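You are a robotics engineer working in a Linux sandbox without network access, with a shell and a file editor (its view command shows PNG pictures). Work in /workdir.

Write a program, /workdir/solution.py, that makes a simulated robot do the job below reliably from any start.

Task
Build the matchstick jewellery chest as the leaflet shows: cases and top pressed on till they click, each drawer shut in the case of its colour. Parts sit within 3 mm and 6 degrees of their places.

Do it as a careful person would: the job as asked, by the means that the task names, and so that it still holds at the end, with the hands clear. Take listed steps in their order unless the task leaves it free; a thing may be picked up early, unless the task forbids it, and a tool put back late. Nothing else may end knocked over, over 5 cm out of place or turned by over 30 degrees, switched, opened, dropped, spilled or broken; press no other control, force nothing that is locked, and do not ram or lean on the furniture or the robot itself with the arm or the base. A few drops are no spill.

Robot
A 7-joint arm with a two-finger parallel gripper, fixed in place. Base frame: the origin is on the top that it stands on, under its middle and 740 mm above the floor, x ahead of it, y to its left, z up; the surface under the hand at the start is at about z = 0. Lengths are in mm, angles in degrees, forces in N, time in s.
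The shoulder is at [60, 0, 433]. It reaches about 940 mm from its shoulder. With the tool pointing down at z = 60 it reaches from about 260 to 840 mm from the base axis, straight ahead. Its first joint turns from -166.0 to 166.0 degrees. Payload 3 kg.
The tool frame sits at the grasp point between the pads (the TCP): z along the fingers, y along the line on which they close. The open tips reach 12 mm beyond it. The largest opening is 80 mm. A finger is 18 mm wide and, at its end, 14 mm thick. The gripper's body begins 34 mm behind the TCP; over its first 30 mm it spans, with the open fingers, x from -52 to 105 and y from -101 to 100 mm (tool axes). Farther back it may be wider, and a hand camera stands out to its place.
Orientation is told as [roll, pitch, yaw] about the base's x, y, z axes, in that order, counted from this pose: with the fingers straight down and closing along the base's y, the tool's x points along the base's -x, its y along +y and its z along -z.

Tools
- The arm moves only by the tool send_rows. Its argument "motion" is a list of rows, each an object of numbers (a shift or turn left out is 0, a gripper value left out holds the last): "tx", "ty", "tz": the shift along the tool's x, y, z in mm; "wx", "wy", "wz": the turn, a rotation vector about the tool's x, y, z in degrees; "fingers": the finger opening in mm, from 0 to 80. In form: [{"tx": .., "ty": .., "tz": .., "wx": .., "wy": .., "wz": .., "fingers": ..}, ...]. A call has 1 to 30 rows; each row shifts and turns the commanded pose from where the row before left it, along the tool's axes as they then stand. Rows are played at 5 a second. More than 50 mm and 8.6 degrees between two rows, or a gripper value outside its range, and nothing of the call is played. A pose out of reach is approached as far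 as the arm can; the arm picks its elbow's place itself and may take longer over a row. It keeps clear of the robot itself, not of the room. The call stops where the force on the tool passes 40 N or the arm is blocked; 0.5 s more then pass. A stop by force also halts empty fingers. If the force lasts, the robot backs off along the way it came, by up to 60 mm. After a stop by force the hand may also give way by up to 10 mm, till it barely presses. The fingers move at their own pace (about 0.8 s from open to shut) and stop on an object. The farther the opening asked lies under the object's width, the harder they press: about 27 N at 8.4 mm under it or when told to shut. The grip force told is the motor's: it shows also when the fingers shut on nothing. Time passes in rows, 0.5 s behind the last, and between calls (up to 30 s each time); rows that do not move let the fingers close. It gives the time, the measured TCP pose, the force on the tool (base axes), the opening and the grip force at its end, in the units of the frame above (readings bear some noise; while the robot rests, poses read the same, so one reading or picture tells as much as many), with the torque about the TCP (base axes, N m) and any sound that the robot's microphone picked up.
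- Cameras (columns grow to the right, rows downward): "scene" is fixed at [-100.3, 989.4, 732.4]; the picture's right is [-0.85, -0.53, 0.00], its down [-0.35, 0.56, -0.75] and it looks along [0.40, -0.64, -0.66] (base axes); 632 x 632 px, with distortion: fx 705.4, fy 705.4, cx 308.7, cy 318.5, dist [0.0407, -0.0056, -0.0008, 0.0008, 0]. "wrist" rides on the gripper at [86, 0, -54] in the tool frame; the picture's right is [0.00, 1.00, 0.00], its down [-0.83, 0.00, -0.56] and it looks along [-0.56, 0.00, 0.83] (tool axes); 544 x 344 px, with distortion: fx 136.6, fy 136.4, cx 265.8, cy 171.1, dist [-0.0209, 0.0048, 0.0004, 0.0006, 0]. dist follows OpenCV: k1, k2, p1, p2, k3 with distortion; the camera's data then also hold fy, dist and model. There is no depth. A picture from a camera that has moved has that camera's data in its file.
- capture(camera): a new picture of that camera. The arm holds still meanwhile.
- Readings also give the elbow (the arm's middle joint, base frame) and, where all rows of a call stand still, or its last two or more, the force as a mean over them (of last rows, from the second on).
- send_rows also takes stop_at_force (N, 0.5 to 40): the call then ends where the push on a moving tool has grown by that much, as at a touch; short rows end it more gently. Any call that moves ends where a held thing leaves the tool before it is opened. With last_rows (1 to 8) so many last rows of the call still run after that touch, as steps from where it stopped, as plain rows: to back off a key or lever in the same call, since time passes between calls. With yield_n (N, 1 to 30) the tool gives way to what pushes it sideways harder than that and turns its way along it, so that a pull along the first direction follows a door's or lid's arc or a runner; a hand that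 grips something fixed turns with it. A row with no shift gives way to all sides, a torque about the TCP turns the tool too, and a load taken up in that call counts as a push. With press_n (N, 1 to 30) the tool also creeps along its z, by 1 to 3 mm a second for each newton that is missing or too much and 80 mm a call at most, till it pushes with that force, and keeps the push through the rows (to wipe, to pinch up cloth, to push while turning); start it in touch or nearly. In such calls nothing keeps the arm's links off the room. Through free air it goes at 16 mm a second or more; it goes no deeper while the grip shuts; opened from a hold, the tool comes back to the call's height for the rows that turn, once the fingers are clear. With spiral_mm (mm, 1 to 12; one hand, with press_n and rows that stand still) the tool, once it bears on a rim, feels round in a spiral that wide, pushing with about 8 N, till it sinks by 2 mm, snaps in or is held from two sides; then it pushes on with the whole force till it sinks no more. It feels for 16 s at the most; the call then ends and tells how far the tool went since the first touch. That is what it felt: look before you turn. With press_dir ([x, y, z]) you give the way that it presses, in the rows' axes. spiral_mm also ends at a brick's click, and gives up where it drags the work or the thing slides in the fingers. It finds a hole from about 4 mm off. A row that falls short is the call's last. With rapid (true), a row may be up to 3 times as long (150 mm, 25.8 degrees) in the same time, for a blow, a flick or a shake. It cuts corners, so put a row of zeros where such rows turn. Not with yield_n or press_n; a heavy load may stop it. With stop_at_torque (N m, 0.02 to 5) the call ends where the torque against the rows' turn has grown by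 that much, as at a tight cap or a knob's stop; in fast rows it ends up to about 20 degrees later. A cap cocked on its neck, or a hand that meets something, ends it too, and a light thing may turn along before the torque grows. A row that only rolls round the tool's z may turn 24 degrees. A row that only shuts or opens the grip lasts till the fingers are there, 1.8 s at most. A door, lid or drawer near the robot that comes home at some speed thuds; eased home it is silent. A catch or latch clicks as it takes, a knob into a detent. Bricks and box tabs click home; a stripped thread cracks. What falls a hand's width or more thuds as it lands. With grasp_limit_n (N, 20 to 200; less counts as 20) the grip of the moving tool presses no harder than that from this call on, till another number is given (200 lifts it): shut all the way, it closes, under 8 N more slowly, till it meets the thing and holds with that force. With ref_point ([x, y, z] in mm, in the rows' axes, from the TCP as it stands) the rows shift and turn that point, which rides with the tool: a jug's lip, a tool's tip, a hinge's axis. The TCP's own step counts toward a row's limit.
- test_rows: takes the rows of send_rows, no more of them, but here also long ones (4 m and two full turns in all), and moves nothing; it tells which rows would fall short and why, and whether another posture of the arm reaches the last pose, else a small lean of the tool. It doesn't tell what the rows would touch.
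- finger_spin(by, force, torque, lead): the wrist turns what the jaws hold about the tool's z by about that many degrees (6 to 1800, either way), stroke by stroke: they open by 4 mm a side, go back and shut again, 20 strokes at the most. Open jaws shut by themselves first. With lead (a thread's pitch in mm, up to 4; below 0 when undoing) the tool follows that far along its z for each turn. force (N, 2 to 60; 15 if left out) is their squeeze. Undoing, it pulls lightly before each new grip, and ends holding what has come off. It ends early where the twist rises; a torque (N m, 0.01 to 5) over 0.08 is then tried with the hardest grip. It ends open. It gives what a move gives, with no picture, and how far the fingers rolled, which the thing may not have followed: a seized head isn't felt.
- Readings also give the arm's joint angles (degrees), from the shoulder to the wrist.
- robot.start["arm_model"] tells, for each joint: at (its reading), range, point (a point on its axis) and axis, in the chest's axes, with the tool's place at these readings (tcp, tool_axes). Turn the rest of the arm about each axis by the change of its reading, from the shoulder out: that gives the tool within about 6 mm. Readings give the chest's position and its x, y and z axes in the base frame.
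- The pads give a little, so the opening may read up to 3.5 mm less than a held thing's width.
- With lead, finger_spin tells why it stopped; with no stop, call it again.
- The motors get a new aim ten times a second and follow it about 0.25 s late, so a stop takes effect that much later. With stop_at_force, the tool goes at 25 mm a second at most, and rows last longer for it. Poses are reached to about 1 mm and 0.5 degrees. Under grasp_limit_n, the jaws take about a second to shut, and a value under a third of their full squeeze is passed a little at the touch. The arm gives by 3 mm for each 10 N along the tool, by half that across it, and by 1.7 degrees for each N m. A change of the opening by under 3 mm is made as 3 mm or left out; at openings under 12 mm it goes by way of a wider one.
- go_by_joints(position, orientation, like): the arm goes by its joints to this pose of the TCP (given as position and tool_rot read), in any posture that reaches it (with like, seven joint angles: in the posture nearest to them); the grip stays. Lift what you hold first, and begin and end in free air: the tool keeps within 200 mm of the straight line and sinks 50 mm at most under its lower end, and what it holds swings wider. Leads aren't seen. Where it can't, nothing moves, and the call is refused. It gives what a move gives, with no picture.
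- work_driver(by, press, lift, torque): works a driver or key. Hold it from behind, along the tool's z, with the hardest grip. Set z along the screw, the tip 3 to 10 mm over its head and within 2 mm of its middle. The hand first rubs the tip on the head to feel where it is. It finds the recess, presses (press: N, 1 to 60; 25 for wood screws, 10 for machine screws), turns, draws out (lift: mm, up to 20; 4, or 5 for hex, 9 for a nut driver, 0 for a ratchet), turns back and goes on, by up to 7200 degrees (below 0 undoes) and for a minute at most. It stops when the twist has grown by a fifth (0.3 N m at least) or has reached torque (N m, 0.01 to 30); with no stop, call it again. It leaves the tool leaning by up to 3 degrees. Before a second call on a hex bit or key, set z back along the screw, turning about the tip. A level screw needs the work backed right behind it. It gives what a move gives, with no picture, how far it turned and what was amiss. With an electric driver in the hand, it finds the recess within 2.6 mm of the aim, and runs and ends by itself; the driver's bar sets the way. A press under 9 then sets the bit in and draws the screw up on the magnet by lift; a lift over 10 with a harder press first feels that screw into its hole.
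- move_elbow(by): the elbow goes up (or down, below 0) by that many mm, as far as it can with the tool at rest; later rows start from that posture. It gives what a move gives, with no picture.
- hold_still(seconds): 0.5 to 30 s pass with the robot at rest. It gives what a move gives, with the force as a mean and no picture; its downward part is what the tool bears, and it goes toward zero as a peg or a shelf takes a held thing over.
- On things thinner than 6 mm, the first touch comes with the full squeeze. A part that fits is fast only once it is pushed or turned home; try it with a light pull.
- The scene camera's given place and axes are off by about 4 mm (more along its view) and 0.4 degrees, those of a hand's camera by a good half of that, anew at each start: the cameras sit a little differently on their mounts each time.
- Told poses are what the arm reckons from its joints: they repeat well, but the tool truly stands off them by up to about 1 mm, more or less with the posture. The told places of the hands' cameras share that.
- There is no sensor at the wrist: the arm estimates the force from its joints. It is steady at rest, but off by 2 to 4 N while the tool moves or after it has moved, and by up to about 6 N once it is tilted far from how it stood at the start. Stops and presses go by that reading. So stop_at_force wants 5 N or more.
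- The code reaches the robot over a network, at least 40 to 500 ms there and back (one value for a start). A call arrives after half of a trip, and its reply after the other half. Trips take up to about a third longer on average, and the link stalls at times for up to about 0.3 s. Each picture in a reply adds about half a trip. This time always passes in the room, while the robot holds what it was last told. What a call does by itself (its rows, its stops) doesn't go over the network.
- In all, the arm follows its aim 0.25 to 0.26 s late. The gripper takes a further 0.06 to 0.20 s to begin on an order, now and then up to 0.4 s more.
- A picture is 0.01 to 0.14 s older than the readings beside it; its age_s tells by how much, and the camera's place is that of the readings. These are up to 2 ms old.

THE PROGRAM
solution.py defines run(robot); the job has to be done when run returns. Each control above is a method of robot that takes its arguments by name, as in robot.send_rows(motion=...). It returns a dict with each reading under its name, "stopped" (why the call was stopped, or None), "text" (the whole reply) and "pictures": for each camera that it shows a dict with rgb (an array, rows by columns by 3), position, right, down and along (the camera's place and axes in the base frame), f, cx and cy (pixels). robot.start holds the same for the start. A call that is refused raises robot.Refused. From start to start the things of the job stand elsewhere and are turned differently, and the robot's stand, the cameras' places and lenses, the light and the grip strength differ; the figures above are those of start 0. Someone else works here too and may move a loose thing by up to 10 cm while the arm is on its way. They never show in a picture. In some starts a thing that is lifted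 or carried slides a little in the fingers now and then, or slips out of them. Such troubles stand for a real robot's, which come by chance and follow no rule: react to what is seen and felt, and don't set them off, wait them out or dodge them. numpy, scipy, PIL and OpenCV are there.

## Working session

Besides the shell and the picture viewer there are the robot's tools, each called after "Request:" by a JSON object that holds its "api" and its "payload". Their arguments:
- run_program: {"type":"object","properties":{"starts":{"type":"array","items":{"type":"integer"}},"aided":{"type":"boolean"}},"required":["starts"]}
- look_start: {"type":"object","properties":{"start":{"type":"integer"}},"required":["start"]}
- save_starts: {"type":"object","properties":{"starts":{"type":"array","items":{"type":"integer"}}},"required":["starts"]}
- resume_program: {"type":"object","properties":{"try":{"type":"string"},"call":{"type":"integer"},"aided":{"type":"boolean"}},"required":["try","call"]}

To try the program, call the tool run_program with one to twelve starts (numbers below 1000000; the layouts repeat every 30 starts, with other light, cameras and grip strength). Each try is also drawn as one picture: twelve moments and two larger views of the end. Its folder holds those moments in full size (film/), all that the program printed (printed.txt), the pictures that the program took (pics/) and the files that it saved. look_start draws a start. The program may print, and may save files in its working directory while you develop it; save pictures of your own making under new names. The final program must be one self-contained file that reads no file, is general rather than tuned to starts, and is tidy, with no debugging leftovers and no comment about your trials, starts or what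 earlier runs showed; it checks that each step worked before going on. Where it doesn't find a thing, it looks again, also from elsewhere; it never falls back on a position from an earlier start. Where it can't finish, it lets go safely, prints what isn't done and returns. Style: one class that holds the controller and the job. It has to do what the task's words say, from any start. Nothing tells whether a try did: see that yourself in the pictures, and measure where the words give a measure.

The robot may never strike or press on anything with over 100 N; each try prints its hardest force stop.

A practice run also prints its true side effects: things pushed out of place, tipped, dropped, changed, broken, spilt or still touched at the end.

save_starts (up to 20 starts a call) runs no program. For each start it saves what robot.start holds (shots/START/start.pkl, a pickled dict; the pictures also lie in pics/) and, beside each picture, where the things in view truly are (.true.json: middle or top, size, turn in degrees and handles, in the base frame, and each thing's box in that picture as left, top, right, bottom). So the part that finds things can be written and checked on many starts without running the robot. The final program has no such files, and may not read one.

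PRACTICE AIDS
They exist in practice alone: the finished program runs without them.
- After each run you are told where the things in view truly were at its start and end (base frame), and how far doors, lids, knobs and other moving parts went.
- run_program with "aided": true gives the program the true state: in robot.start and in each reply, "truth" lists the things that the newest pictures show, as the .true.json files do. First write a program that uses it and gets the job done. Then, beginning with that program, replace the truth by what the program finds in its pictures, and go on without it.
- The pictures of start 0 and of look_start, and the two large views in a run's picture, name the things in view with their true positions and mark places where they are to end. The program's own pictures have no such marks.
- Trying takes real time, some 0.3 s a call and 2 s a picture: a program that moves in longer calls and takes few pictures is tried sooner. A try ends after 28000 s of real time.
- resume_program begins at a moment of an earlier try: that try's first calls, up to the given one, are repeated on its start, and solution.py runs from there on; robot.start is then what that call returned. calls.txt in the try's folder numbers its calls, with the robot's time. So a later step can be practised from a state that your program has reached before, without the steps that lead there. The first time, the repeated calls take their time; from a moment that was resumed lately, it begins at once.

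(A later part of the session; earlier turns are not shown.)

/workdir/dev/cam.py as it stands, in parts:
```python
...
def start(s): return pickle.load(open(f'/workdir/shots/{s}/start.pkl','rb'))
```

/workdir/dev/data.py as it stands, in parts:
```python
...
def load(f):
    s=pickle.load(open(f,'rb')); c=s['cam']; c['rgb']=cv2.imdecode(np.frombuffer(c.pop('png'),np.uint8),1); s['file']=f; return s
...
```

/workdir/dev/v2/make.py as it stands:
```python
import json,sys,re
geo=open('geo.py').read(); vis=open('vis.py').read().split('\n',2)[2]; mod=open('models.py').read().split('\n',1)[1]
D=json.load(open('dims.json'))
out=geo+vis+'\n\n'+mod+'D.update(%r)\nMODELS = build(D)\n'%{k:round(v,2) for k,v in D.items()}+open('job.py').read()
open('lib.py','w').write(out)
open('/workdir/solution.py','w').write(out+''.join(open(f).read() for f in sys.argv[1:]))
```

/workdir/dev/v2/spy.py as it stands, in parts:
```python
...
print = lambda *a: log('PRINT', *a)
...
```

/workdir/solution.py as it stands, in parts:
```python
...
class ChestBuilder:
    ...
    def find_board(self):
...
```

```bash
cd /workdir/dev/v2; cat models.py; cat dims.json; cat spy.py
```

```text
from vis import *
D = dict(
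 c_x=29., c_y=29., c_px=29., c_pf=29., c_py=29., c_pz0=27.3, c_pz1=30., c_t=24., c_tz=34., c_oy=24., c_oz0=7., c_oz1=27.2,
 d_y=23., d_b=26., d_f=-23., d_iy=20.3, d_ib=23.3, d_if=-20.3, d_z=19., d_fl=3., d_hf=-26.3, d_hz0=15.5, d_hz1=19., d_ff=-26., d_kr=5.7, d_kx0=30.5, d_kx1=39.5, d_kz=9.5,
 t_x=29., t_y=42., t_hx=29.2, t_hy=42.2, t_hz0=10.8, t_hz1=13.9, t_px=26., t_py=39., t_pz=14., t_s0=16., t_s1=23., t_sy=29., t_gx=-12., t_gy=27., t_gr=2.5, t_gz=25.,
 f_x=45., f_y=52., f_hx=45.2, f_hy=52.2, f_hz0=10.8, f_hz1=13.9, f_px=42., f_py=49., f_pz=14., f_t=24., f_tz=18.,
 k_x0=46.5, k_x1=56.5, k_xl=28., k_y0=53.5, k_y1=63.5, k_yl=26., k_z=10.,
 m_x=3., m_bz=65., m_y=28., m_hz0=62.5, m_hz1=66., m_gy=21., m_gz0=17., m_gz1=52., h_x=9., h_y=36., h_z=10.,
 o_r=8.5, o_z0=11., o_r1=8.5, o_r2=2.7, o_z1=35.,
 b_0=-120., b_1=180., b_y=340.)
def build(D):
    class d: pass
    d.__dict__; [setattr(d, k, v) for k, v in D.items()]
    M = {}
    for c in COLOURS:
        M[c + ' case'] = shape(block('sticks', d.c_x, d.c_y, (0, d.c_pz0)), block('dark', (-d.c_x - .02, -20), d.c_oy, (d.c_oz0, d.c_pz0)),
                               block(c, d.c_x, d.c_y, (d.c_pz0, d.c_pz1)), block('wood', d.c_t, d.c_t, (d.c_pz1, d.c_tz)))
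        M[c + ' drawer'] = shape(block('felt', (d.d_if, d.d_ib), d.d_iy, (0, d.d_fl)),
                                 *(block('pale', (d.d_f, d.d_b), (s * d.d_iy, s * d.d_y), (0, d.d_z)) for s in (-1, 1)),
                                 block('pale', (d.d_ib, d.d_b), d.d_iy, (0, d.d_z)), block('pale', (d.d_f, d.d_if), d.d_iy, (0, d.d_z)),
                                 block('sticks', (d.d_hf, d.d_f), d.d_y, (0, d.d_hz1 - 3)), block(c, (d.d_hf, d.d_f), d.d_y, (d.d_hz1 - 3, d.d_hz1)),
                                 turned(c, (d.d_kr, d.d_kr), (d.d_kx0, d.d_kx1), frame((0, 0, d.d_kz), pitch=-90), 12))
    M['top'] = shape(block('sticks', d.t_x, d.t_y, (0, d.t_hz0)), block('red', d.t_x, d.t_y, (d.t_hz0, d.t_hz1)), block('brown', d.t_px, d.t_py, (10, d.t_hz1 + .02)),
                     block('dark', (d.t_s0, d.t_s1), d.t_sy, (10, d.t_hz1 + .04)),
                     *(turned('wood', (d.t_gr, d.t_gr), (10, d.t_gz), frame((d.t_gx, s * d.t_gy, 0)), 8) for s in (-1, 1)))
    M['foot'] = shape(block('sticks', d.f_x, d.f_y, (0, d.f_hz0)), block('red', d.f_x, d.f_y, (d.f_hz0, d.f_hz1)), block('brown', d.f_px, d.f_py, (10, d.f_hz1 + .02)),
                      block('wood', d.f_t, d.f_t, (10, d.f_tz)))
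    M['cleats'] = shape(*(block('wood', (s * d.k_x0, s * d.k_x1), d.k_xl, (0, d.k_z)) for s in (-1, 1)),
                        *(block('wood', d.k_yl, (s * d.k_y0, s * d.k_y1), (0, d.k_z)) for s in (-1, 1)))
    M['mirror'] = shape(block('wood', (0, d.m_x), d.m_y, (0, d.m_bz)), block('wood', (-d.m_x, 0), d.m_y, (0, d.m_hz0)), block('red', (-d.m_x, 0), d.m_y, (d.m_hz0, d.m_hz1)),
                        block('glass', (-d.m_x - .02, 0), d.m_gy, (d.m_gz0, d.m_gz1)))
    M['holder'] = shape(block('wood', d.h_x, d.h_y, (0, d.h_z)))
    M['left cone'] = M['right cone'] = shape(turned('wood', (d.o_r, d.o_r), (0, d.o_z0)), turned('wood', (d.o_r, d.o_r2), (d.o_z0, d.o_z1)))
    M['board'] = shape(block('mat', (d.b_0, d.b_1), d.b_y, (-.02, 0)), block('sticks', (d.b_0, d.b_1), d.b_y, (-19, -.02)))
    return M
def hand(opening):
    S = [block('hand', (-60, 19), 104, (-100, -33))]
    for s in (-1, 1):
        def ring(y0, y1, z):
            y0, y1 = sorted((s * (opening / 2 + y0), s * (opening / 2 + y1)))
            return np.array([(-9.5, y0, z), (9.5, y0, z), (9.5, y1, z), (-9.5, y1, z)], float)
        S += [prism('hand', ring(0, 15, -4), ring(0, 15, 12.5)), prism('hand', ring(14, 27, -18), ring(6, 15, -4)),
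              prism('hand', ring(10, 27, -34), ring(10, 27, -18))]
    return shape(*S)
{"c_x": 28.76841984109734, "c_y": 28.996386562056074, "c_px": 28.823452033563665, "c_pf": 28.856195718794215, "c_py": 28.906948959500923, "c_pz0": 26.697659506786465, "c_pz1": 29.89252686705971, "c_t": 23.536012549201963, "c_tz": 32.78113273995842, "c_oy": 23.749855706575403, "c_oz0": 7.651575019669276, "c_oz1": 27.130831420685368, "d_y": 23.28459281808157, "d_b": 26.783570924747025, "d_f": -23.99701281561012, "d_iy": 21.08477071137596, "d_ib": 23.6326260916316, "d_if": -21.67010424596541, "d_z": 18.662240606796846, "d_fl": 4.045101117210686, "d_hf": -26.60727633881011, "d_hz0": 17.184618205484334, "d_hz1": 18.5, "d_ff": -26.181212348633437, "d_kr": 5.656729309008163, "d_kx0": 31.055890698803818, "d_kx1": 39.296242929016714, "d_kz": 9.93019726194843, "t_x": 28.78572186622424, "t_y": 41.907911699335436, "t_hx": 28.7515304134927, "t_hy": 41.64151823781638, "t_hz0": 10.139902977435328, "t_hz1": 14.584837040316264, "t_px": 26.087280538526397, "t_py": 39.781295194002986, "t_pz": 14.0, "t_s0": 16.597444768673796, "t_s1": 23.041825808324013, "t_sy": 28.59239191446037, "t_gx": -11.146045587678627, "t_gy": 27.075132486957678, "t_gr": 2.578642071881683, "t_gz": 24.272105361668324, "f_x": 44.76171947346047, "f_y": 52.05496138787631, "f_hx": 45.331755817908856, "f_hy": 51.811592859272274, "f_hz0": 10, "f_hz1": 13.381627592609995, "f_px": 42.3132429947548, "f_py": 49.592334941626795, "f_pz": 14.0, "f_t": 23.596105105912525, "f_tz": 16.450144417553208, "k_x0": 45.47819600122695, "k_x1": 56.89342039114937, "k_xl": 30.69077638578269, "k_y0": 52.2293740263323, "k_y1": 64.08974358095952, "k_yl": 26.93459588835413, "k_z": 8.93509554559647, "m_x": 3, "m_y": 27.620802140224534, "m_hz0": 62.10027066736231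, "m_hz1": 66.08823830222013, "m_gy": 21.85344220799161, "m_gz0": 15.749367994597947, "m_gz1": 51.88338799580939, "h_x": 9.444455216468496, "h_y": 33.087158205465336, "h_z": 9.632695209065666, "o_r": 8.735281769372449, "o_z0": 10.136232598770258, "o_r1": 8.72612032437606, "o_r2": 2.531075801071717, "o_z1": 33.606586261478014, "b_0": -119.34515418573392, "b_1": 179.12296675971845, "b_y": 339.1446255376027, "s_case": 29.98965927690163, "s_0": 14.21107403228668}

import pickle, traceback, time
LOG = open('log.txt', 'w')
np.set_printoptions(suppress=True, precision=1, linewidth=200)
def log(*a):
    LOG.write(' '.join(str(x) for x in a) + '\n'); LOG.flush()
print = lambda *a: log('PRINT', *a)
KNOWN = ('time_s','position','tool_rot','ft_force','torque','opening','gripper_force','joint angles','elbow','joints allow','chest','mean force')
def extra(r): return [l for l in r['text'].split('\n') if not l.startswith(KNOWN)]
TRUE = {'foot': 'chest foot', 'top': 'chest top', 'mirror': 'little mirror', 'left cone': 'ring cone', 'right cone': 'ring cone'}
for c in COLOURS:
    TRUE[c + ' case'] = c + ' drawer case'; TRUE[c + ' drawer'] = c + ' little drawer'
def vec(T): return np.r_[T[:3, 3], turn_between(np.eye(4), T)]
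class Spy:
    def __init__(s, robot): s.r = robot; s.start = robot.start; s.n = 0; s.truth = robot.start.get('truth', []); s.t = 0; s.shot = None
    def __getattr__(s, k):
        f = getattr(s.r, k)
        def g(**kw):
            r = f(**kw); s.n += 1; s.t = r.get('time_s', s.t)
            if r.get('truth') is not None: s.truth = r['truth']
            e = extra(r)
            if k == 'capture': s.shot = r['pictures'][kw['camera']]
            elif k == 'test_rows':
                if 'fall short' in r['text']: log('  #%d test' % s.n, r['text'][:150].replace('\n', ' '))
            elif e and not (k == 'move_elbow' and 'out of reach' in e[0]) and e != ['heard: snap']: log('  #%d %.0fs' % (s.n, s.t), k, r['position'], r['ft_force'], r['opening'], e)
            return r
        return g
_search = search
FITS = []
def search(*a, **k):
    f = _search(*a, **k); FITS.append(f); return f
class Logged(ChestBuilder):
    nsnap = 0
    def state(self): return {k: (dict(v) if isinstance(v, dict) else list(v) if isinstance(v, list) else v) for k, v in self.__dict__.items() if k not in ('robot', 'random')}
    def picture(self):
        import inspect
        v = super().picture(); st = [f.function for f in inspect.stack()[1:7]]
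        tag = next((f for f in st if f in ('calibrate', 'look_down_on', 'take', 'put_down', 'see_placed', 'line_up', 'bring', 'slide_in')), st[0])
        c = dict(self.robot.shot); c['png'] = cv2.imencode('.png', c.pop('rgb'))[1].tobytes()
        pickle.dump(dict(self.state(), cam=c, truth=self.robot.truth, tag=tag, call=self.robot.n), open('snap_%03d_wrist_%s.pkl' % (self.nsnap, tag), 'wb')); self.nsnap += 1
        return v
    def err(self, name, pose):
        ts = [t for t in self.robot.truth if t['name'] == TRUE[name]]
        if not ts: return ''
        c = moved(pose, np.array(BOUNDS[kind(name)]).mean(1)); t = min(ts, key=lambda t: norm(c - t['centre']))
        d = (c - t['centre']) @ self.board[:3, :3]; a = 0 if kind(name) == 'cone' else (heading(pose) - t['yaw'] - 90 + 180) % 360 - 180
        bad = norm(d) > 2.6 or abs(a) > 2.5 or abs(tilt(pose) - t['tilt']) > 2.5
        return ('BAD' if bad else 'err') + ' %s a%.0f t%.0f/%d' % (d, a, tilt(pose), t['tilt'])
    def calibrate(self, whole):
        super().calibrate(whole); log('mount', vec(self.mount).round(2).tolist(), 'board', self.board[:3, 3], '%.2f' % heading(self.board), self.err('foot', self.foot))
    def find(self, view, name, tumbled):
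        t = time.process_time(); super().find(view, name, tumbled); t = time.process_time() - t
        if name in self.loose:
            e = self.err(name, self.loose[name])
            if tumbled or e.startswith('BAD'): log('  FOUND', self.nsnap - 1, name, vec(inv(self.board) @ self.loose[name]), e, '%.0fs' % t)
        elif tumbled: log('  not found', self.nsnap - 1, name, '%.0fs' % t)
    def best_of(self, view, name, poses):
        p = super().best_of(view, name, poses); self.last_best = None if p is None else (resemblance(view, MODELS[name], p[None])[0], [f['support'] for f in FITS if f['pose'] is p][0]); return p
    def survey(self, view, target=None, tumbled=True):
        super().survey(view, target, tumbled)
        if target: log(' hover', self.nsnap - 1, target, self.last_best and '%.2f/%.2f' % self.last_best, target in self.loose and self.err(target, self.loose[target]), 'lost' * bool(self.lost), *self.lost)
    def see_held(self, view):
        FITS.clear(); old = self.in_hand; r = super().see_held(view); about = frame(self.pose[:3, 3], heading(self.pose))
        d = vec(inv(about) @ self.pose @ self.in_hand @ inv(old) @ inv(self.pose) @ about)
        log('  held' if r else '  SLID', self.nsnap - 1, d[[0, 1, 2, 4]], ' '.join('%.1f/%.2f' % (f['score'], f['support']) for f in FITS), self.err(self.held, self.pose @ self.in_hand)); return r
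    def see_chest(self, view):
        FITS.clear(); old = self.foot; r = super().see_chest(view)
        log('  LEANS %.1f' % r if r else '  chest', self.nsnap - 1, vec(inv(self.board) @ self.foot)[[0, 1, 2, 5]], ' '.join('%.1f/%.2f' % (f['score'], f['support']) for f in FITS), self.err('foot', self.foot) if r else ''); return r
    def see_placed(self, name):
        r = super().see_placed(name); log('PLACED', name, self.nsnap - 1, r is not None and vec(r), '%.2f' % FITS[-1]['support'], self.err(name, self.foot @ SEATS[name]), '#%d t%.0f' % (self.robot.n, self.robot.t)); return r
    def push_down(self, force, free):
        r = super().push_down(force, free)
        if self.held: log('  pushed', r, vec(inv(self.foot @ SEATS[self.held]) @ self.pose @ self.in_hand)[:3], '%.0fN' % (self.force[2] - free))
        else: log('  PRESSED', r, '%.0fN' % (self.force[2] - free))
        return r
    def take(self, name, choice):
        log('take', name, choice[1][:3, 3], np.array(self.angles(choice[0] @ choice[1] @ choice[2])) - (heading(self.board), 0, 0, 0), '#%d t%.0f' % (self.robot.n, self.robot.t)); return super().take(name, choice)
    def travel(self, goal):
        t = time.process_time(); r = super().travel(goal); t = time.process_time() - t
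        if t > 4 or abs(self.joints[2]) > 40 or not r: log('  travel', r, '%.1fs' % t, vec(inv(self.board) @ goal)[:3], self.joints.round())
        return r
def run(robot):
    try: Logged(Spy(robot)).build(); log('END cpu %.0f' % time.process_time())
    except Exception: log(traceback.format_exc())
```

```bash
cd /workdir/dev/v2; sed -n 1,370p job.py
```

```text
HERE = np.eye(4)
BOARD_TOP = 27
SEATS = {'foot': frame()}
SEATS.update({c + ' case': frame((0, 0, 14.2 + 30 * k)) for k, c in enumerate(COLOURS)})
SEATS['top'] = frame((0, 0, 134.2))
SEATS.update({c + ' drawer': frame((-1, 0, 21.4 + 30 * k)) for k, c in enumerate(COLOURS)})
SEATS.update({'mirror': frame((19.8, 0, 141.8)), 'left cone': frame((-11.4, 27, 149)),
              'right cone': frame((-11.4, -27, 149))})
BOUNDS = {'foot': ((-45, 45), (-52, 52), (0, 18)), 'case': ((-29, 29), (-29, 29), (0, 34)),
          'top': ((-29, 29), (-42, 42), (0, 25)), 'drawer': ((-40, 26), (-23, 23), (0, 19)),
          'mirror': ((-3, 3), (-28, 28), (0, 66)), 'cone': ((-8.5, 8.5), (-8.5, 8.5), (0, 35))}
WIDTHS = {'case': 58, 'top': 58, 'drawer': 46, 'mirror': 56, 'cone': 17}
DEPTHS = {'case': 4, 'top': 4, 'mirror': 7, 'cone': 10}
TUMBLES = {'case': ((90, 0), (-90, 0), (180, 0), (0, 90)), 'top': ((180, 0),), 'drawer': ((-90, 0), (180, 0), (0, 90)),
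           'mirror': ((90, 0), (-90, 0)), 'cone': ((90, 0), (104, 0))}
GRIPS = {'case': (0, {0: 0, 180: 1}, {(0, 0, 21): 0, (-10, 0, 21): 1, (10, 0, 21): 1}),
         'top': (0, {90: 0, -90: 0}, {(0, 0, 7): 0, (0, -14, 7): 1, (0, 14, 7): 1, (0, -28, 7): 2, (0, 28, 7): 2}),
         'drawer': (0, {0: 0, 180: 0}, {(-2, 0, 10): 0, (-13, 0, 10): 0.5, (9, 0, 10): 0.5}),
         'mirror': (15, {0: 0, 180: 2}, {(0, 0, 42): 0, (0, 0, 55): 1}),
         'cone': (40, {180: 0}, {(-1.5, 0, 6): 0})}
DRAWER_GRIP = tool((-25, 0, 16.5), 180, 60)
HAND = [box((-21, 21), (-101, 101), (-100, -34)), box((-54, -20), (-17, 17), (-84, -46)),
        box((-13.5, 13.5), (-22, 22), (-13, 13), frame((92, 0, -64.5), pitch=-34)),
        box((20, 95), (-12, 12), (-125, -72)), box((-50, 50), (-92, 50), (-160, -100)),
        box((-58, 58), (-58, 58), (-265, -150))]
CAMERA = np.array([86, 0, -54])


def kind(name):
    return name.split()[-1]


def corners(name, pose):
    return moved(pose, MODELS[name]['edges'][:, 0])


def resting(name, pitch=0, roll=0):
    """The part lying on level 0 with the given tilts, its middle over the origin."""
    pose = frame(pitch=pitch, roll=roll)
    return shifted(pose, -np.r_[moved(pose, MODELS[name]['middle'])[:2], corners(name, pose)[:, 2].min()])


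def twins(name, pose, yaws=range(0, 360, 30)):
    return [pose @ frame(yaw=yaw) for yaw in yaws] if kind(name) == 'cone' else [pose]


def tilt(pose):
    return np.degrees(np.arccos(np.clip(pose[2, 2], -1, 1)))


def apart(a, b):
    return norm(a[:3, 3] - b[:3, 3]) + norm(turn_between(a, b))


def fingertips(pose, opening):
    """The height of the lowest point of the fingers."""
    return moved(pose, np.array(list(itertools.product((-9, 9), (-opening / 2 - 14, opening / 2 + 14), (12,)))))[:, 2].min()


class ChestBuilder:
    def __init__(self, robot):
        self.robot = robot
        self.random = np.random.default_rng(0)
        self.loose, self.lost = {}, {}
        self.built = ['foot']
        self.foot = self.board = self.holder = None
        self.held = self.in_hand = None
        self.mount = np.eye(4)
        self.failed_grips = []
        self.shoulder = np.add(robot.start['chest position'], robot.start['arm_model']['point'][1])
        self.note(robot.start)
        self.aim = self.pose

    # ---- the arm

    def note(self, reply):
        roll, pitch, yaw = reply['tool_rot']
        self.pose = tool(reply['position'], yaw, pitch, roll)
        self.force = np.array(reply['ft_force'])
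        self.opening = reply['opening']
        self.joints = np.array(reply['joint angles'])
        return reply

    def play(self, rows, **options):
        for first in range(0, len(rows), 30):
            reply = self.note(self.robot.send_rows(motion=rows[first:first + 30], **options))
            cut_short = reply['stopped'] or 'out of reach' in reply['text']
            if cut_short:
                self.aim = self.pose
            if self.held and self.opening < WIDTHS[kind(self.held)] - 4:
                raise RuntimeError(f'the {self.held} slipped out of the fingers')
            if cut_short:
                raise RuntimeError('the arm was stopped on its way')
        return reply

    def follow(self, legs, **options):
        """Moves through free air along legs of poses, the first of which is where the arm is aimed now."""
        rows = [row for poses in legs for row in rows_through(poses) + [{}]]
        self.aim = legs[-1][-1]
        reply = self.play(rows + [{}], **options)
        self.aim = blend(self.aim, self.pose, [0.3 if apart(self.aim, self.pose) < 3 else 1])[0]
        return reply

    def move(self, goal, step=15, **options):
        count = max(1, norm(goal[:3, 3] - self.aim[:3, 3]) / step, norm(turn_between(self.aim, goal)) / 8)
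        return self.follow([blend(self.aim, goal, np.linspace(0, 1, int(np.ceil(count)) + 1))], **options)

    def settle(self, goal, within=0.45):
        for _ in range(3):
            self.move(goal, 6)
            if np.abs(goal - self.pose)[:3, 3].max() < within and norm(turn_between(self.pose, goal)) < 0.5:
                break

    def nudge(self, by):
        """Shifts the aim a little, also against something in the way."""
        start, self.aim = self.aim, shifted(self.aim, by)
        return self.play(rows_through([start, self.aim]))

    def fingers(self, opening):
        return self.play([{'fingers': float(opening)}])

    def wrists(self, poses):
        axis = poses[:, :3, 2]
        flange = poses[:, :3, 3] - 207 * axis
        side = self.shoulder + (0, 0, 290) + (flange - self.shoulder) * (0.3, 0.3, 0) - flange
        return flange + 88 * unit(side - axis * (side * axis).sum(1, keepdims=True))

    def stretch(self, poses):
        return norm(self.wrists(poses) - self.shoulder, axis=1)

    def angles(self, pose):
        """Yaw, pitch and roll, and how far the yaw lies from the middle of the wrist's range."""
        yaw, pitch, roll = Rotation.from_matrix((pose @ DOWN)[:3, :3]).as_euler('ZYX', degrees=True)
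        x, y, _ = pose[:3, 3] - 207 * pose[:3, 2] - self.shoulder
        middle = np.degrees(np.arctan2(y, x)) + 45
        wound = (yaw - middle + 180) % 360 - 180
        return middle + wound, pitch, roll, abs(wound)

    # ---- keeping clear

    def places(self):
        return {**self.loose, **{name: self.foot @ SEATS[name] for name in self.built}}

    def obstacles(self, skip=None):
        board = self.board
        fixed = [box((-120, 180), (-340, 340), (-60, 0), board), box((-2000, 2000), (-2000, 2000), (-90, -27), board),
                 box((-57, 57), (-64, 64), (0, 10), board),
                 box((0, 60), (-400, 400), (0, 400), board @ frame((197, 0, -27), pitch=36)),
                 box((-200, 152), (-133, 218), (0, 103))]
        if self.holder is not None and skip != 'mirror':
            fixed.append(box((-10, 10), (-34, 34), (0, 10), self.holder))
        return fixed + [box(*BOUNDS[kind(name)], pose) for name, pose in self.places().items() if name != skip]

    def clearance(self, poses, obstacles, opening, load=()):
        """For each pose and obstacle, the gap to the hand and its load, up to 20 mm."""
        solids = HAND + list(load)
        for side, (z, thick) in itertools.product((-1, 1), (((-4, 12), 15), ((-12, -4), 21), ((-34, -12), 27))):
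            solids.append(box((-9, 9), (side * opening / 2, side * (opening / 2 + thick)), z))
        wrists = np.tile(np.eye(4), (len(poses), 1, 1, 1))
        wrists[:, 0, :3, 3] = self.wrists(poses)
        mine = np.concatenate([poses[:, None] @ np.array([s[0] for s in solids]), wrists], 1)
        halves = np.array([s[1] for s in solids] + [(58, 58, 58)])
        others, sizes = (np.array(column) for column in zip(*obstacles))
        inside = np.einsum('psok,okl->psol', mine[:, :, None, :3, 3] - others[:, :3, 3], others[:, :3, :3])
        result = (np.abs(inside) - sizes).max(-1) - norm(halves, axis=1)[:, None]
        p, s, o = np.nonzero(result < 20)
        result[p, s, o] = gaps(mine[p, s], halves[s], others[o], sizes[o])
        return np.minimum(result.min(1), 20)

    def comfort(self, poses, opening, skip=None):
        """How well hand and arm fit at these poses: under 0 they do not, 1 is ample."""
        poses = np.array(poses)
        free, stretch = self.clearance(poses, self.obstacles(skip), opening).min(0), self.stretch(poses)
        _, pitch, _, wound = self.angles(poses[0])
        return min(1, free[:2].min() - 0.3, (free[2:].min() - 1.5) / 4, (stretch.min() - 230) / 50,
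                   (714 - stretch.max()) / 8, (155 - wound) / 10, (86 - abs(pitch)) / 4)

    @staticmethod
    def poses_of(states):
        poses = np.tile(np.eye(4), (len(states), 1, 1))
        poses[:, :3, 3] = states[:, :3]
        poses[:, :3, :3] = Rotation.from_euler('ZYX', states[:, 3:], degrees=True).as_matrix()
        return poses @ DOWN

    def sweep(self, a, b, step=25, turn=8):
        count = max(1, norm((b - a)[:3]) / step, np.abs(b - a)[3:].sum() / turn)
        return self.poses_of(np.linspace(a, b, int(np.ceil(count)) + 1))

    def plan(self, goal, room, sway, flare):
        """A low, short way to goal as a list of states: x, y, z, yaw, pitch, roll."""
        ends = np.array([self.aim, goal])
        first, last = (np.r_[pose[:3, 3], self.angles(pose)[:3]] for pose in ends)
        obstacles = self.obstacles() + [box((-120, 180), (-340, 340), (0, 55 if self.lost else 22), self.board)]
        load = [box(*BOUNDS[kind(self.held)], self.in_hand)] if self.held else []
        end_gaps, end_stretch = self.clearance(ends, obstacles, self.opening, load), self.stretch(ends)

        def free(poses):
            away, stretch = norm(poses[:, None, :3, 3] - ends[:, :3, 3], axis=2), self.stretch(poses)
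            wanted = np.minimum(15, (end_gaps - 1.5 + flare * away[..., None]).min(1))
            return ((stretch > np.minimum(room, (end_stretch - 15 + 0.1 * away).min(1))) & (stretch < 716)
                    & (self.clearance(poses, obstacles, self.opening, load) > wanted).all(1))

        def passable(a, b):
            return free(self.sweep(a, b, 12, 5)).all()

        if passable(first, last):
            return [first, last]
        draw = self.random
        spread = moved(self.board, draw.uniform((-170, -340, 40), (180, 340, 330), (5000, 3)))
        turns = first[3:] + np.clip(draw.uniform(-0.2, 1.2, (5000, 1)), 0, 1) * (last - first)[3:]
        turns += draw.normal(0, (sway, sway / 2, 0), turns.shape)
        near = [end + draw.normal(0, reach, (150, 6)) * (1, 1, 1, sway / 60, sway / 120, 0)
                for end in (first, last) for reach in (15, 40)]
        states = np.concatenate([np.c_[spread, turns], *near])
        states = np.r_[[first, last], states[free(self.poses_of(states))]]
        lengths, neighbours = cKDTree(states).query(states, min(24, len(states)))
        i, j = np.repeat(np.arange(len(states)), neighbours.shape[1]), neighbours.ravel()
        u, v, z = moved(inv(self.board), states[:, :3]).T
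        toll = 1 + bool(self.held) * (np.abs(z) / 100 + 2 * ((u < -90) | (u > 150) | (np.abs(v) > 310)))
        costs = 1 + lengths.ravel() * (toll[i] + toll[j])
        for _ in range(80):
            graph = csr_matrix((costs, (i, j)), (len(states), len(states)))
            previous = dijkstra(graph, directed=False, indices=1, return_predecessors=True)[1]
            if previous[0] < 0:
                return None
            way = [0]
            while way[-1] != 1:
                way.append(previous[way[-1]])
            blocked = [(a, b) for a, b in zip(way, way[1:]) if not passable(states[a], states[b])]
            for a, b in blocked:
                costs[(i == a) & (j == b) | (i == b) & (j == a)] = np.inf
            if not blocked:
                route = [0]
                while route[-1] != 1:
                    route.append(next(k for k in way[::-1] if passable(states[route[-1]], states[k])))
                return list(states[route])
        return None

    def travel(self, goal):
        """Goes to goal round everything that is known, and tells whether there was a way."""
        for limits in ((290, 0, 0.3), (290, 15, 0.2), (290, 25, 0.1), (330, 30, 0.1), (270, 40, 0.05), (250, 50, 0)):
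            route = self.plan(goal, *limits)
            if route is None:
                continue
            legs = list(zip(route, route[1:]))
            trial = [row for a, b in legs for row in rows_through(self.sweep(a, b, 150, 30))]
            if 'fall short' not in self.robot.test_rows(motion=trial[:30])['text']:
                self.follow([self.sweep(a, b) for a, b in legs])
                if abs(self.joints[2]) > 12:
                    self.note(self.robot.move_elbow(by=300))
                    self.aim = self.pose
                return True
        return False

    # ---- seeing

    def picture(self):
        view = develop(self.note(self.robot.capture(camera='wrist'))['pictures']['wrist'])
        return {**view, 'hand': self.pose, 'place': self.pose @ self.mount @ inv(self.pose) @ view['place'],
                'fingers': (hand(self.opening), self.pose)}

    def setting(self, view, *names):
        """The view, told of all known bodies but those named."""
        places = {**self.places(), 'cleats': self.board, 'holder': self.holder}
        if self.held:
            places[self.held] = view['hand'] @ self.in_hand
        others = [(MODELS[name], pose) for name, pose in places.items() if pose is not None and name not in names]
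        others.append(view['fingers'])
        return among(view, others + [(MODELS['board'], self.board)] * ('board' not in names), others)

    def find_board(self):
        nest = joined((MODELS['cleats'], HERE), (MODELS['foot'], HERE))
        whole = joined((nest, HERE), (MODELS['board'], HERE))
        shot = self.robot.start['pictures']['scene']
        for _ in range(3):
            view = among(develop(shot), [])
            places = np.mgrid[-900:900:10, -900:900:10, BOARD_TOP:BOARD_TOP + 1].reshape(3, -1).T
            seeds = spread_over(colourful(view, places[norm(places, axis=1) < 900], 15), [HERE], 15)
            nests = [search(view, nest, pose, pose, (4, 4, 0, 0, 0, 5), 7, 2)['pose'] for pose in hunt(view, nest, seeds, 5, 6)]
            poses = [pose @ frame(yaw=yaw) for pose in nests for yaw in (0, 90, 180, 270)]
            best = max((search(view, whole, pose, pose, (4, 4, 0, 0, 0, 1.5), 10, 2) for pose in poses), key=score)
            if best['support'] > 0.36:
                self.board = self.foot = best['pose']
                return whole
            self.move(shifted(frame(yaw=-25) @ self.aim, (0, 0, 40)))
            shot = self.note(self.robot.capture(camera='scene'))['pictures']['scene']
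        raise RuntimeError('the work board is not in sight')

    def calibrate(self, whole):
        """Finds the board exactly, and how the hand's camera sits on its mount."""
        views = []
        for yaw, pitch, x, z in ((0, 0, -20, 130), (-30, 25, 20, 90), (45, 0, 0, 85), (120, 0, 0, 85), (180, 45, 0, 85)):
            if self.travel(self.board @ tool((x, 0, z), yaw, pitch)):
                views.append(self.setting(self.picture(), 'board', 'cleats', 'foot'))
                if len(views) == 1:
                    rough = search(views[0], whole, self.board, self.board, (10, 10, 3, 0, 0, 1), 16)['pose']
                    self.board = self.foot = frame((*rough[:2, 3], BOARD_TOP), heading(rough))
        fit = refine(views, whole, self.board, self.board, (4, 4, 0.7, 0, 0, 1), self.board, (8, 6, 4, 3, 2, 2),
                     mount=(2.5, 2.5, 2.5, 0.3, 0.3, 0.3))
        if len(views) < 3 or fit['support'] < 0.25:
            raise RuntimeError('the foot is not seen clearly')
        self.board = self.foot = fit['pose']
        self.mount = fit['mount']

    def best_of(self, view, name, poses):
        """Fits the part from each of these resting poses; gives the pose that the picture bears out, if any."""
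        model, rated = MODELS[name], []
        for pose in poses:
            level = frame(moved(pose, model['middle']), heading(pose))
            spin = 0 if kind(name) == 'cone' and tilt(pose) < 45 else 5
            fit = search(view, model, pose, level, (3, 3, 0.3, 0, 0, spin), 7, 2)
            looks = resemblance(view, model, fit['pose'][None])[0]
            rivals = [resemblance(view, MODELS[other], fit['pose'][None])[0] for other in SEATS if kind(other) == kind(name)]
            facing = 0.03 * (fit['pose'][:3, :3] * poses[0][:3, :3]).sum() / 2
            if looks > 0.52 and looks >= max(rivals) and fit['support'] > 0.2:
                rated.append((looks + fit['support'] + facing, fit['pose']))
        return max(rated, key=lambda pair: pair[0])[1] if rated else None

    def find(self, view, name, tumbled):
        view = self.setting(view)
        rests = [resting(name, *tilts) for tilts in ((0, 0), *TUMBLES[kind(name)] * tumbled)]
        grid = np.mgrid[-330:200:6, -540:540:6, 0:1].reshape(3, -1).T
        on_board = (np.abs(grid - (30, 0, 0)) < (150, 340, 1)).all(1)
        grid[~on_board, 2] = -BOARD_TOP
        places = moved(self.board, grid[on_board | tumbled])
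        places = places[norm(places[:, :2] - view['place'][:2, 3], axis=1) < 1.1 * (view['place'][2, 3] - BOARD_TOP)]
        seeds = np.concatenate([spread_over(colourful(view, places + rise, 7) - rise, [rest], 15) for rest in rests
                                for rise in [moved(rest, MODELS[name]['middle'])]])
        poses = hunt(view, MODELS[name], seeds, 3, 4)
        if poses and kind(name) in ('case', 'mirror') and tilt(poses[0]) < 45:
            turns = [poses[0] @ frame(yaw=yaw) for yaw in (0, 90, 180, 270)]
            poses = sorted(turns, key=lambda pose: norm(turn_between(pose, self.lost[name]))) + poses[1:]
        pose = self.best_of(view, name, poses)
        if pose is not None:
            self.loose[name] = pose
            del self.lost[name]
            if name == 'mirror' and self.holder is None:
                self.holder = pose

    def survey(self, view, target=None, tumbled=True):
        """Checks the loose parts that the picture shows well, and looks in it for those that are missing."""
        origin = view['place'][:3, 3]
        for name, pose in list(self.loose.items()):
            near = self.setting(view, name)
            points = corners(name, pose)
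            distance = norm(points - origin, axis=1)
            plain = within(view, project(view, points), 10) & (distance < 260)
            plain &= cast(near['others'], origin, unit(points - origin))[0] > distance - 8
            if name == target:
                pose = self.best_of(near, name, [pose @ frame(yaw=yaw) for yaw in (0, 90, 180, 270)[:4 if kind(name) == 'case' else 1]])
            elif plain.mean() > 0.9 and resemblance(near, MODELS[name], pose[None])[0] < 0.4:
                pose = None
            if pose is None:
                self.lost[name] = self.loose.pop(name)
            else:
                self.loose[name] = pose
        for name in sorted(self.lost, key=lambda name: (-WIDTHS[kind(name)], name.startswith('red'))):
            self.find(view, name, tumbled)

    def look_down_on(self, spot):
        poses = [tool((0, 0, 0), heading(self.board) + yaw, pitch) for yaw in (0, 180, 90, -90) for pitch in (22, 5)]
        poses.sort(key=lambda pose: abs(self.angles(shifted(pose, spot))[0] - self.angles(self.pose)[0]))
        for height, pose in itertools.product((180, 250, 330), poses):
            pose = shifted(pose, np.r_[spot[:2], BOARD_TOP + height] - pose[:3, :3] @ CAMERA)
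            if self.comfort([pose], self.opening + 25) > 0.9 and self.travel(pose):
                return self.picture()
        return None

    def look_for(self, names, tumbled=True):
        """Looks from one place after another until the named parts are found."""
```

```bash
cd /workdir/dev/v2; sed -n 371,704p job.py; cat ../logs.sh
```

```text
        spots = [(30, -220), (30, 220), (90, 0), (-70, 0), (130, -260), (-60, -230), (-40, 260), (120, 200)]
        if tumbled:
            spots += [(-210, v) for v in (0, 220, -220)] + [(30, 430), (30, -430)]
        spots = list(moved(self.board, np.c_[spots, np.zeros(len(spots))]))
        if tumbled and names[0] in self.lost:
            last = self.lost[names[0]][:3, 3]
            spots = sorted([last] + spots, key=lambda spot: norm((spot - last)[:2]))
        for spot in spots:
            if not self.lost.keys() & names:
                return
            view = self.look_down_on(spot)
            if view:
                self.survey(view, tumbled=tumbled)

    def see_held(self, view):
        """Finds how the held part sits in the fingers, where it may have slid and swung."""
        view, model = self.setting(view, self.held), MODELS[self.held]
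        about, pose = frame(self.pose[:3, 3], heading(self.pose)), self.pose @ self.in_hand
        steady = search(view, model, pose, about, (0.8, 0.8, 0.3, 0.2, 0.4, 0.3), 5, 2)
        slid = search(view, model, pose, about, (3, 0.8, 6, 0.2, 8, 0.3), 20, 8)
        if apart(slid['pose'], steady['pose']) > 3 or slid['support'] < 0.3:
            slid = max(slid, search(view, model, slid['pose'], about, (3, 0.8, 4, 0.2, 6, 0.3), 12, 8), key=score)
        fit = slid if slid['score'] > max(1.1 * steady['score'], steady['score'] + 1) else steady
        self.in_hand = inv(self.pose) @ fit['pose']
        return fit is steady

    def see_chest(self, view):
        """Finds the chest in its cleats, and gives the angle by which it leans."""
        names = [name for name in self.built if kind(name) in ('foot', 'case', 'top')]
        view, model = self.setting(view, *names), joined(*((MODELS[name], SEATS[name]) for name in names))
        level = frame((*self.foot[:2, 3], self.board[2, 3]), heading(self.foot))
        upright = search(view, model, level, level, (1, 1, 0.4, 0.08, 0.08, 1), 6, 2)
        leaning = search(view, model, level, level, (2, 2, 2, 2, 3, 2), 14, 3)
        if leaning['score'] > 1.2 * upright['score'] + 2:
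            return tilt(leaning['pose'])
        self.foot = upright['pose']
        return 0

    def see_both(self):
        view = self.picture()
        steady = self.see_held(view)
        return self.see_chest(view) < 1 and steady

    def see_placed(self, name):
        """Where a part that was put on the chest lies, counted from its seat."""
        view = self.picture()
        self.see_chest(view)
        seat, view = self.foot @ SEATS[name], self.setting(view, name)
        spread = {'drawer': (6, 0.5, 0.5, 0, 0.5, 0.5), 'cone': (1.5, 1.5, 1, 0, 0, 0)}.get(kind(name), (1, 1, 2, 1, 1, 1))
        fit = search(view, MODELS[name], seat, seat, spread, 12, 4)
        if fit['support'] < 0.15 or resemblance(view, MODELS[name], fit['pose'][None])[0] < 0.3:
            return None
        return inv(seat) @ fit['pose']

    # ---- taking and putting down

    @staticmethod
    def span(name):
        return WIDTHS[kind(name)] + 13

    def hover(self, name, pose, grasp):
        return shifted(grasp, (0, 0, corners(name, pose)[:, 2].max() + 9 - fingertips(grasp, self.span(name))))

    def fits_at(self, name, pose, grasp):
        return self.comfort(blend(grasp, self.hover(name, pose, grasp), (0, 0.33, 0.67, 1)), self.span(name), name)

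    def fits_seat(self, name, grip):
        seat = self.foot @ SEATS[name]
        if kind(name) == 'drawer':
            return self.comfort([seat @ frame((x, 0, 0)) @ grip for x in (-24, -50, -75)], self.span(name), name)
        return self.comfort([shifted(seat @ grip, (0, 0, z)) for z in (0, 25)], self.span(name), name)

    def grips(self, name, pose):
        """Ways to hold the part where it lies, as (cost, pose, grip, lean), with the grip in the part's frame."""
        ideal, yaws, anchors = GRIPS[kind(name)]
        floor = corners(name, pose)[:, 2].min()
        for twin, yaw, anchor, pitch in itertools.product(twins(name, pose), yaws, anchors, range(-180, 180, 10)):
            for lean in (0, 7, -7, 13, -13) if kind(name) == 'case' else (0,):
                grasp = twin @ tool(anchor, yaw, ideal + pitch, lean)
                if -grasp[2, 2] > 0.5 and abs(grasp[2, 1]) < 0.3:
                    clear = 1.5 if corners(name, pose)[:, 2].max() - floor < 10 else 3
                    grasp[2, 3] += max(0, floor + clear - fingertips(grasp, self.span(name)))
                    cost = abs(pitch) / 25 + yaws[yaw] + anchors[anchor] + abs(lean) / 3
                    yield cost, twin, inv(twin) @ grasp @ frame(roll=lean), frame(roll=-lean)

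    def choose_grip(self, name, usable, options=None):
        """The best way to take a loose part with a grip that usable rates above 0."""
        best, least = None, np.inf
        for cost, pose, grip, lean in sorted(options or self.grips(name, self.loose[name]), key=lambda option: option[0]):
            if cost >= least:
                break
            cost += 3 * sum(apart(pose @ grip, failed) < 15 for failed in self.failed_grips)
            cost += abs(self.angles(pose @ grip)[3]) / 400
            comfort = self.fits_at(name, pose, pose @ grip @ lean)
            comfort = min(comfort, usable(grip)) if comfort > 0 else 0
            if comfort > 0 and cost + 3 * (1 - comfort) < least:
                best, least = (pose, grip, lean), cost + 3 * (1 - comfort)
        return best

    def final_grip(self, name):
        options = None
        if kind(name) == 'drawer':
            if tilt(self.loose[name]) > 10:
                return None
            options = [(0, self.loose[name], DRAWER_GRIP, HERE)]
        return self.choose_grip(name, lambda grip: self.fits_seat(name, grip), options)

    def take(self, name, choice):
        """Takes the part in the chosen way. Gives False if a closer look shows that it lies otherwise."""
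        self.loose[name], grip, lean = choice
        expected = self.loose[name]
        self.failed_grips.append(expected @ grip)
        if not self.travel(self.hover(name, expected, expected @ grip @ lean)):
            return False
        self.fingers(self.span(name))
        self.survey(self.picture(), name)
        self.failed_grips.pop()
        pose = self.loose.get(name)
        if pose is None or apart(pose, expected) > 12 or self.fits_at(name, pose, pose @ grip @ lean) <= 0:
            return False
        grasp = pose @ grip @ lean
        hover = self.hover(name, pose, grasp)
        self.failed_grips.append(pose @ grip)
        self.move(hover)
        self.move(shifted(grasp, (0, 0, 3)), 5, stop_at_force=9)
        self.settle(grasp, 0.6)
        self.fingers(0)
        if abs(self.opening - WIDTHS[kind(name)]) > 3:
            raise RuntimeError(f'the {name} is not between the fingers')
        self.failed_grips.pop()
        self.held, self.in_hand = name, shifted(inv(grip), (inv(self.pose) @ grasp)[:3, 3] * (1, 0, 1))
        del self.loose[name]
        self.move(hover, 5)
        return True

    def holding_at(self, place):
        return place @ inv(self.in_hand)

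    def let_go(self):
        name, self.held = self.held, None
        self.fingers(self.span(name))

    def free_place(self, name, grip):
        """A free place on the board to stand the part on with this grip, and to take it from for its seat."""
        final = DRAWER_GRIP if kind(name) == 'drawer' else min(self.grips(name, HERE), key=lambda option: option[0])[2]
        others, sizes = (np.array(column) for column in zip(*self.obstacles(name)[2:]))
        for u, v in itertools.product((-66, 0, 70), (150, 190, 230, 270, -150, -210, -270)):
            place = self.board @ frame((u, v, 0))
            if (gaps(*box(*BOUNDS[kind(name)], place), others, sizes).min() > 15
                    and min(self.fits_at(name, place, place @ grip), self.fits_at(name, place, place @ final)) > 0.7):
                return place
        return None

    def put_down(self):
        name = self.held
        for _ in range(4):
            place = self.free_place(name, inv(self.in_hand))
            if place is None or not self.travel(self.hover(name, place, self.holding_at(place))):
                break
            view = self.picture()
            steady = self.see_held(view)
            self.survey(view)
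            again = self.free_place(name, inv(self.in_hand))
            if again is not None and apart(again, place) < 1:
                self.move(shifted(self.holding_at(place), (0, 0, 2 if steady else 4)), 6)
                self.move(shifted(self.holding_at(place), (0, 0, -0.5)), 2)
                self.loose[name] = place
                self.let_go()
                self.move(self.hover(name, place, self.pose))
                return
        raise RuntimeError(f'no room to put the {name} down')

    def fetch(self, name):
        """Gets the part into the hand, held as its seat needs it."""
        for _ in range(8):
            self.look_for([name])
            if name in self.lost:
                raise RuntimeError(f'the {name} is not in sight')
            choice = self.final_grip(name)
            if choice:
                if self.take(name, choice):
                    return
                continue
            choice = self.choose_grip(name, lambda grip: self.free_place(name, grip) is not None)
            if not choice:
                break
            if self.take(name, choice):
                self.put_down()
        raise RuntimeError(f'no way to take the {name}')

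    # ---- the job

    def line_up(self, name, offset):
        """Brings the held part to an offset from its seat, till a new look agrees."""
        for _ in range(4):
            if self.fits_seat(name, inv(self.in_hand)) <= 0:
                break
            self.settle(self.holding_at(self.foot @ SEATS[name] @ frame(offset)))
            if self.see_both():
                return
        raise RuntimeError(f'the {name} cannot be lined up with its seat')

    def bring(self, name, far, near):
        if not self.travel(self.holding_at(self.foot @ SEATS[name] @ frame(far))):
            raise RuntimeError(f'no way to the seat of the {name}')
        self.see_both()
        self.line_up(name, near)

    def push_down(self, force, free):
        """Lowers the tool till it bears force more than free, and tells whether something clicked first."""
        for _ in range(24):
            if 'snap' in self.nudge((0, 0, -1.5))['text']:
                return True
            if self.force[2] - free > force:
                break
        return False

    def ease(self):
        self.nudge((0, 0, self.pose[2, 3] - self.aim[2, 3]))

    def lower_in(self, name):
        """Feels the held part into its seat, and tells whether it clicked there."""
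        depth = DEPTHS[kind(name)]
        self.bring(name, (0, 0, depth + 22), (0, 0, depth + 4))
        step = 0.8 if name == 'mirror' else 1.4
        for x, y in ((0, 0), (0, 0), (1, 0), (-1, 0), (0, 1), (0, -1), (2, 0), (-2, 0), (1, 1), (-1, -1), (1, -1), (-1, 1)):
            goal = self.holding_at(self.foot @ SEATS[name] @ frame((step * x, step * y, 0)))
            self.settle(shifted(goal, (0, 0, depth + 1.5)))
            free = self.force[2]
            clicked = self.push_down(7, free)
            inside = self.pose[2, 3] - goal[2, 3] < 0.6 * depth
            if inside and not clicked and kind(name) in ('case', 'top'):
                clicked = self.push_down(21, free)
            if inside or clicked:
                self.ease()
                return clicked
            self.move(shifted(self.pose, (0, 0, 4)), 4)
            self.line_up(name, (0, 0, depth + 4))
        raise RuntimeError(f'the {name} does not find its seat')

    def press_home(self, name):
        """Presses on the middle of a part with shut fingers, and tells whether it clicked."""
        over = self.foot @ SEATS[name] @ tool((0, 0, 54), heading(self.pose) - heading(self.foot))
        self.move(over)
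        self.fingers(0)
        self.move(shifted(over, (0, 0, -3 if kind(name) == 'case' else -22)), 6)
        clicked = self.push_down(32, self.force[2])
        self.move(over, 6)
        self.fingers(self.span(name))
        return clicked

    def put_on(self, name):
        self.fetch(name)
        clicked = self.lower_in(name)
        self.let_go()
        self.built.append(name)
        self.move(self.hover(name, self.foot @ SEATS[name], self.pose), 8)
        if not clicked and kind(name) in ('case', 'top'):
            self.press_home(name)
        offset = self.see_placed(name)
        if not clicked and (offset is None or norm(offset[:3, 3]) > 3):
            self.built.remove(name)
            self.lost[name] = self.foot @ SEATS[name]
            raise RuntimeError(f'the {name} is not on its seat')

    def shut(self, name):
        """Pushes a drawer by its knob till it is seen shut."""
        def knob(x, z=9.5):
            return self.foot @ SEATS[name] @ tool((x, 0, z), 180, 60)

        self.fingers(0)
        stop = -55.5
        for _ in range(3):
            self.move(knob(-80), 10)
            self.move(knob(stop - 4), 3)
            self.settle(knob(stop))
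            self.move(knob(-80, 15), 10)
            offset = self.see_placed(name)
            if offset is not None and offset[0, 3] > -1.5:
                return
            stop += 0 if offset is None else min(2, -offset[0, 3])
        raise RuntimeError(f'the {name} does not shut')

    def slide_in(self, name):
        self.fetch(name)
        self.bring(name, (-74, 0, 8), (-59, 0, 0.4))
        for _ in range(4):
            for x in (-49, -38):
                self.move(self.holding_at(self.foot @ SEATS[name] @ frame((x, 0, 0.4))), 2.5)
                if not self.see_both():
                    break
            else:
                break
            self.move(shifted(self.pose, self.foot[:3, 0] * (-62 - x)), 3)
            self.see_both()
            self.line_up(name, (-59, 0, 0.4))
        else:
            raise RuntimeError(f'the {name} does not go into its case')
        self.move(self.holding_at(self.foot @ SEATS[name] @ frame((-22, 0, 0.4))), 3)
        self.let_go()
        self.built.append(name)
        self.move(self.foot @ SEATS[name] @ tool((-80, 0, 12), 180, 60), 10)
        self.shut(name)

    def recover(self):
        """Gets the hand free after something went wrong."""
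        self.note(self.robot.hold_still(seconds=1))
        self.aim = self.pose
        if self.held and self.opening < WIDTHS[kind(self.held)] - 4:
            self.lost[self.held], self.held = self.pose @ self.in_hand, None
        if self.held:
            self.put_down()
        else:
            self.fingers(min(80, self.opening + 13))
            self.move(shifted(self.pose, (0, 0, 35)), 8)

    def build(self):
        whole = self.find_board()
        self.lost = {name: self.board for name in list(SEATS)[1:]}
        self.calibrate(whole)
        self.look_for(list(self.lost), tumbled=False)
        for name in list(SEATS)[1:]:
            for _ in range(5):
                try:
                    self.slide_in(name) if kind(name) == 'drawer' else self.put_on(name)
                    break
                except RuntimeError as trouble:
                    print(trouble)
                    self.recover()
                    if name in self.built:
                        break
            if name not in self.built and kind(name) in ('case', 'top'):
                break
        self.move(shifted(self.aim, (0, 0, 60)))
#!/bin/bash
# usage: logs.sh RUN [pattern to drop]
for d in /workdir/runs/$1_*; do echo == $(basename $d); grep -v -E "${2:-heard: snap|pushed True|foot now}" $d/log.txt | cut -c1-${3:-260}; done
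```

```bash
cd /workdir/dev/v2; export OMP_NUM_THREADS=1; python make.py spy.py; cd /workdir/tmp && python -c "
import sys; sys.path.insert(0,'/workdir')
import pickle, time
import solution as S
st=pickle.load(open('/workdir/shots/6/start.pkl','rb'))
print(st.keys())
class R: start=st
b=S.ChestBuilder(R())
t=time.time(); w=b.find_board(); print(time.time()-t, b.board, b.shoulder)
"
```

```text
dict_keys(['stopped', 'text', 'time_s', 'position', 'tool_rot', 'ft_force', 'torque', 'opening', 'gripper_force', 'joint angles', 'elbow', 'chest position', 'chest axes', 'pictures', 'arm_model'])
5.123668670654297 [[  1.   -0.    0.  288.3]
 [  0.    1.    0.  423.4]
 [  0.    0.    1.   27. ]
 [  0.    0.    0.    1. ]] [ 60.    0.  433.2]
```

Request:
{"api": "run_program", "payload": {"starts": [6], "aided": true}}

```text
start 6: the program ran to its end; ended at 12 s after 4 calls; force stops 0; side effects: none; picture: runs/022_start6/film.png
truly, at the start (base frame, mm): red little drawer middle [328.0, 180.0, 36.0], turned -90.0 degrees; green little drawer middle [228.0, 280.0, 36.0], turned -90.0 degrees; blue little drawer middle [228.0, 180.0, 36.0], turned -90.0 degrees; yellow little drawer middle [328.0, 280.0, 36.0], turned -90.0 degrees; little mirror middle [429.0, 425.0, 60.0], turned -90.0 degrees; ring cone middle [425.0, 175.0, 45.0], turned -90.0 degrees; ring cone middle [425.0, 120.0, 45.0], turned -90.0 degrees; red drawer case middle [237.0, 705.0, 44.0], turned -90.0 degrees; green drawer case middle [367.0, 585.0, 44.0], turned -90.0 degrees; blue drawer case middle [237.0, 585.0, 44.0], turned -90.0 degrees; yellow drawer case middle [367.0, 705.0, 44.0], turned -90.0 degrees; chest top middle [425.0, 265.0, 40.0], turned -90.0 degrees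; chest foot middle [287.0, 425.0, 36.0], turned -90.0 degrees
truly, at the end (base frame, mm): red little drawer middle [328.0, 180.0, 36.0], turned -90.0 degrees; green little drawer middle [228.0, 280.0, 36.0], turned -90.0 degrees; blue little drawer middle [228.0, 180.0, 36.0], turned -90.0 degrees; yellow little drawer middle [328.0, 280.0, 36.0], turned -90.0 degrees; little mirror middle [429.0, 425.0, 60.0], turned -90.0 degrees; ring cone middle [425.0, 175.0, 45.0], turned -90.0 degrees; ring cone middle [425.0, 120.0, 45.0], turned -90.0 degrees; red drawer case middle [237.0, 705.0, 44.0], turned -90.0 degrees; green drawer case middle [367.0, 585.0, 44.0], turned -90.0 degrees; blue drawer case middle [237.0, 585.0, 44.0], turned -90.0 degrees; yellow drawer case middle [367.0, 705.0, 44.0], turned -90.0 degrees; chest top middle [425.0, 265.0, 40.0], turned -90.0 degrees; chest foot middle [287.0, 425.0, 36.0], turned -90.0 degrees; drawer work board middle [317.0, 425.0, 19.0], turned -90.0 degrees; jewellery chest leaflet middle [593.0, 424.0, 133.0], turned -90.0 degrees
```

```bash
cd /workdir; cat runs/022_start6/log.txt; cat runs/022_start6/calls.txt | cut -c1-300; cat runs/022_start6/printed.txt
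```

```text
Traceback (most recent call last):
  File "solution.py", line 1245, in run
    try: Logged(Spy(robot)).build(); log('END cpu %.0f' % time.process_time())
         ~~~~~~~~~~~~~~~~~~~~~~~~^^
  File "solution.py", line 1147, in build
    self.calibrate(whole)
    ~~~~~~~~~~~~~~^^^^^^^
  File "solution.py", line 1212, in calibrate
    super().calibrate(whole); log('mount', vec(self.mount).round(2).tolist(), 'board', self.board[:3, 3], '%.2f' % heading(self.board), self.err('foot', self.foot))
    ~~~~~~~~~~~~~~~~~^^^^^^^
  File "solution.py", line 751, in calibrate
    views.append(self.setting(self.picture(), 'board', 'cleats', 'foot'))
                              ~~~~~~~~~~~~^^
  File "solution.py", line 1199, in picture
    v = super().picture(); st = [f.function for f in inspect.stack()[1:7]]
  File "solution.py", line 715, in picture
    view = develop(self.note(self.robot.capture(camera='wrist'))['pictures']['wrist'])
                   ~~~~~~~~~^^^^^^^^^^^^^^^^^^^^^^^^^^^^^^^^^^^^
  File "solution.py", line 534, in note
    roll, pitch, yaw = reply['tool_rot']
                       ~~~~~^^^^^^^^^^^^
KeyError: 'tool_rot'

1 6.8 s test_rows
2 10.6 s send_rows
3 11.5 s move_elbow
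4 11.7 s capture
```

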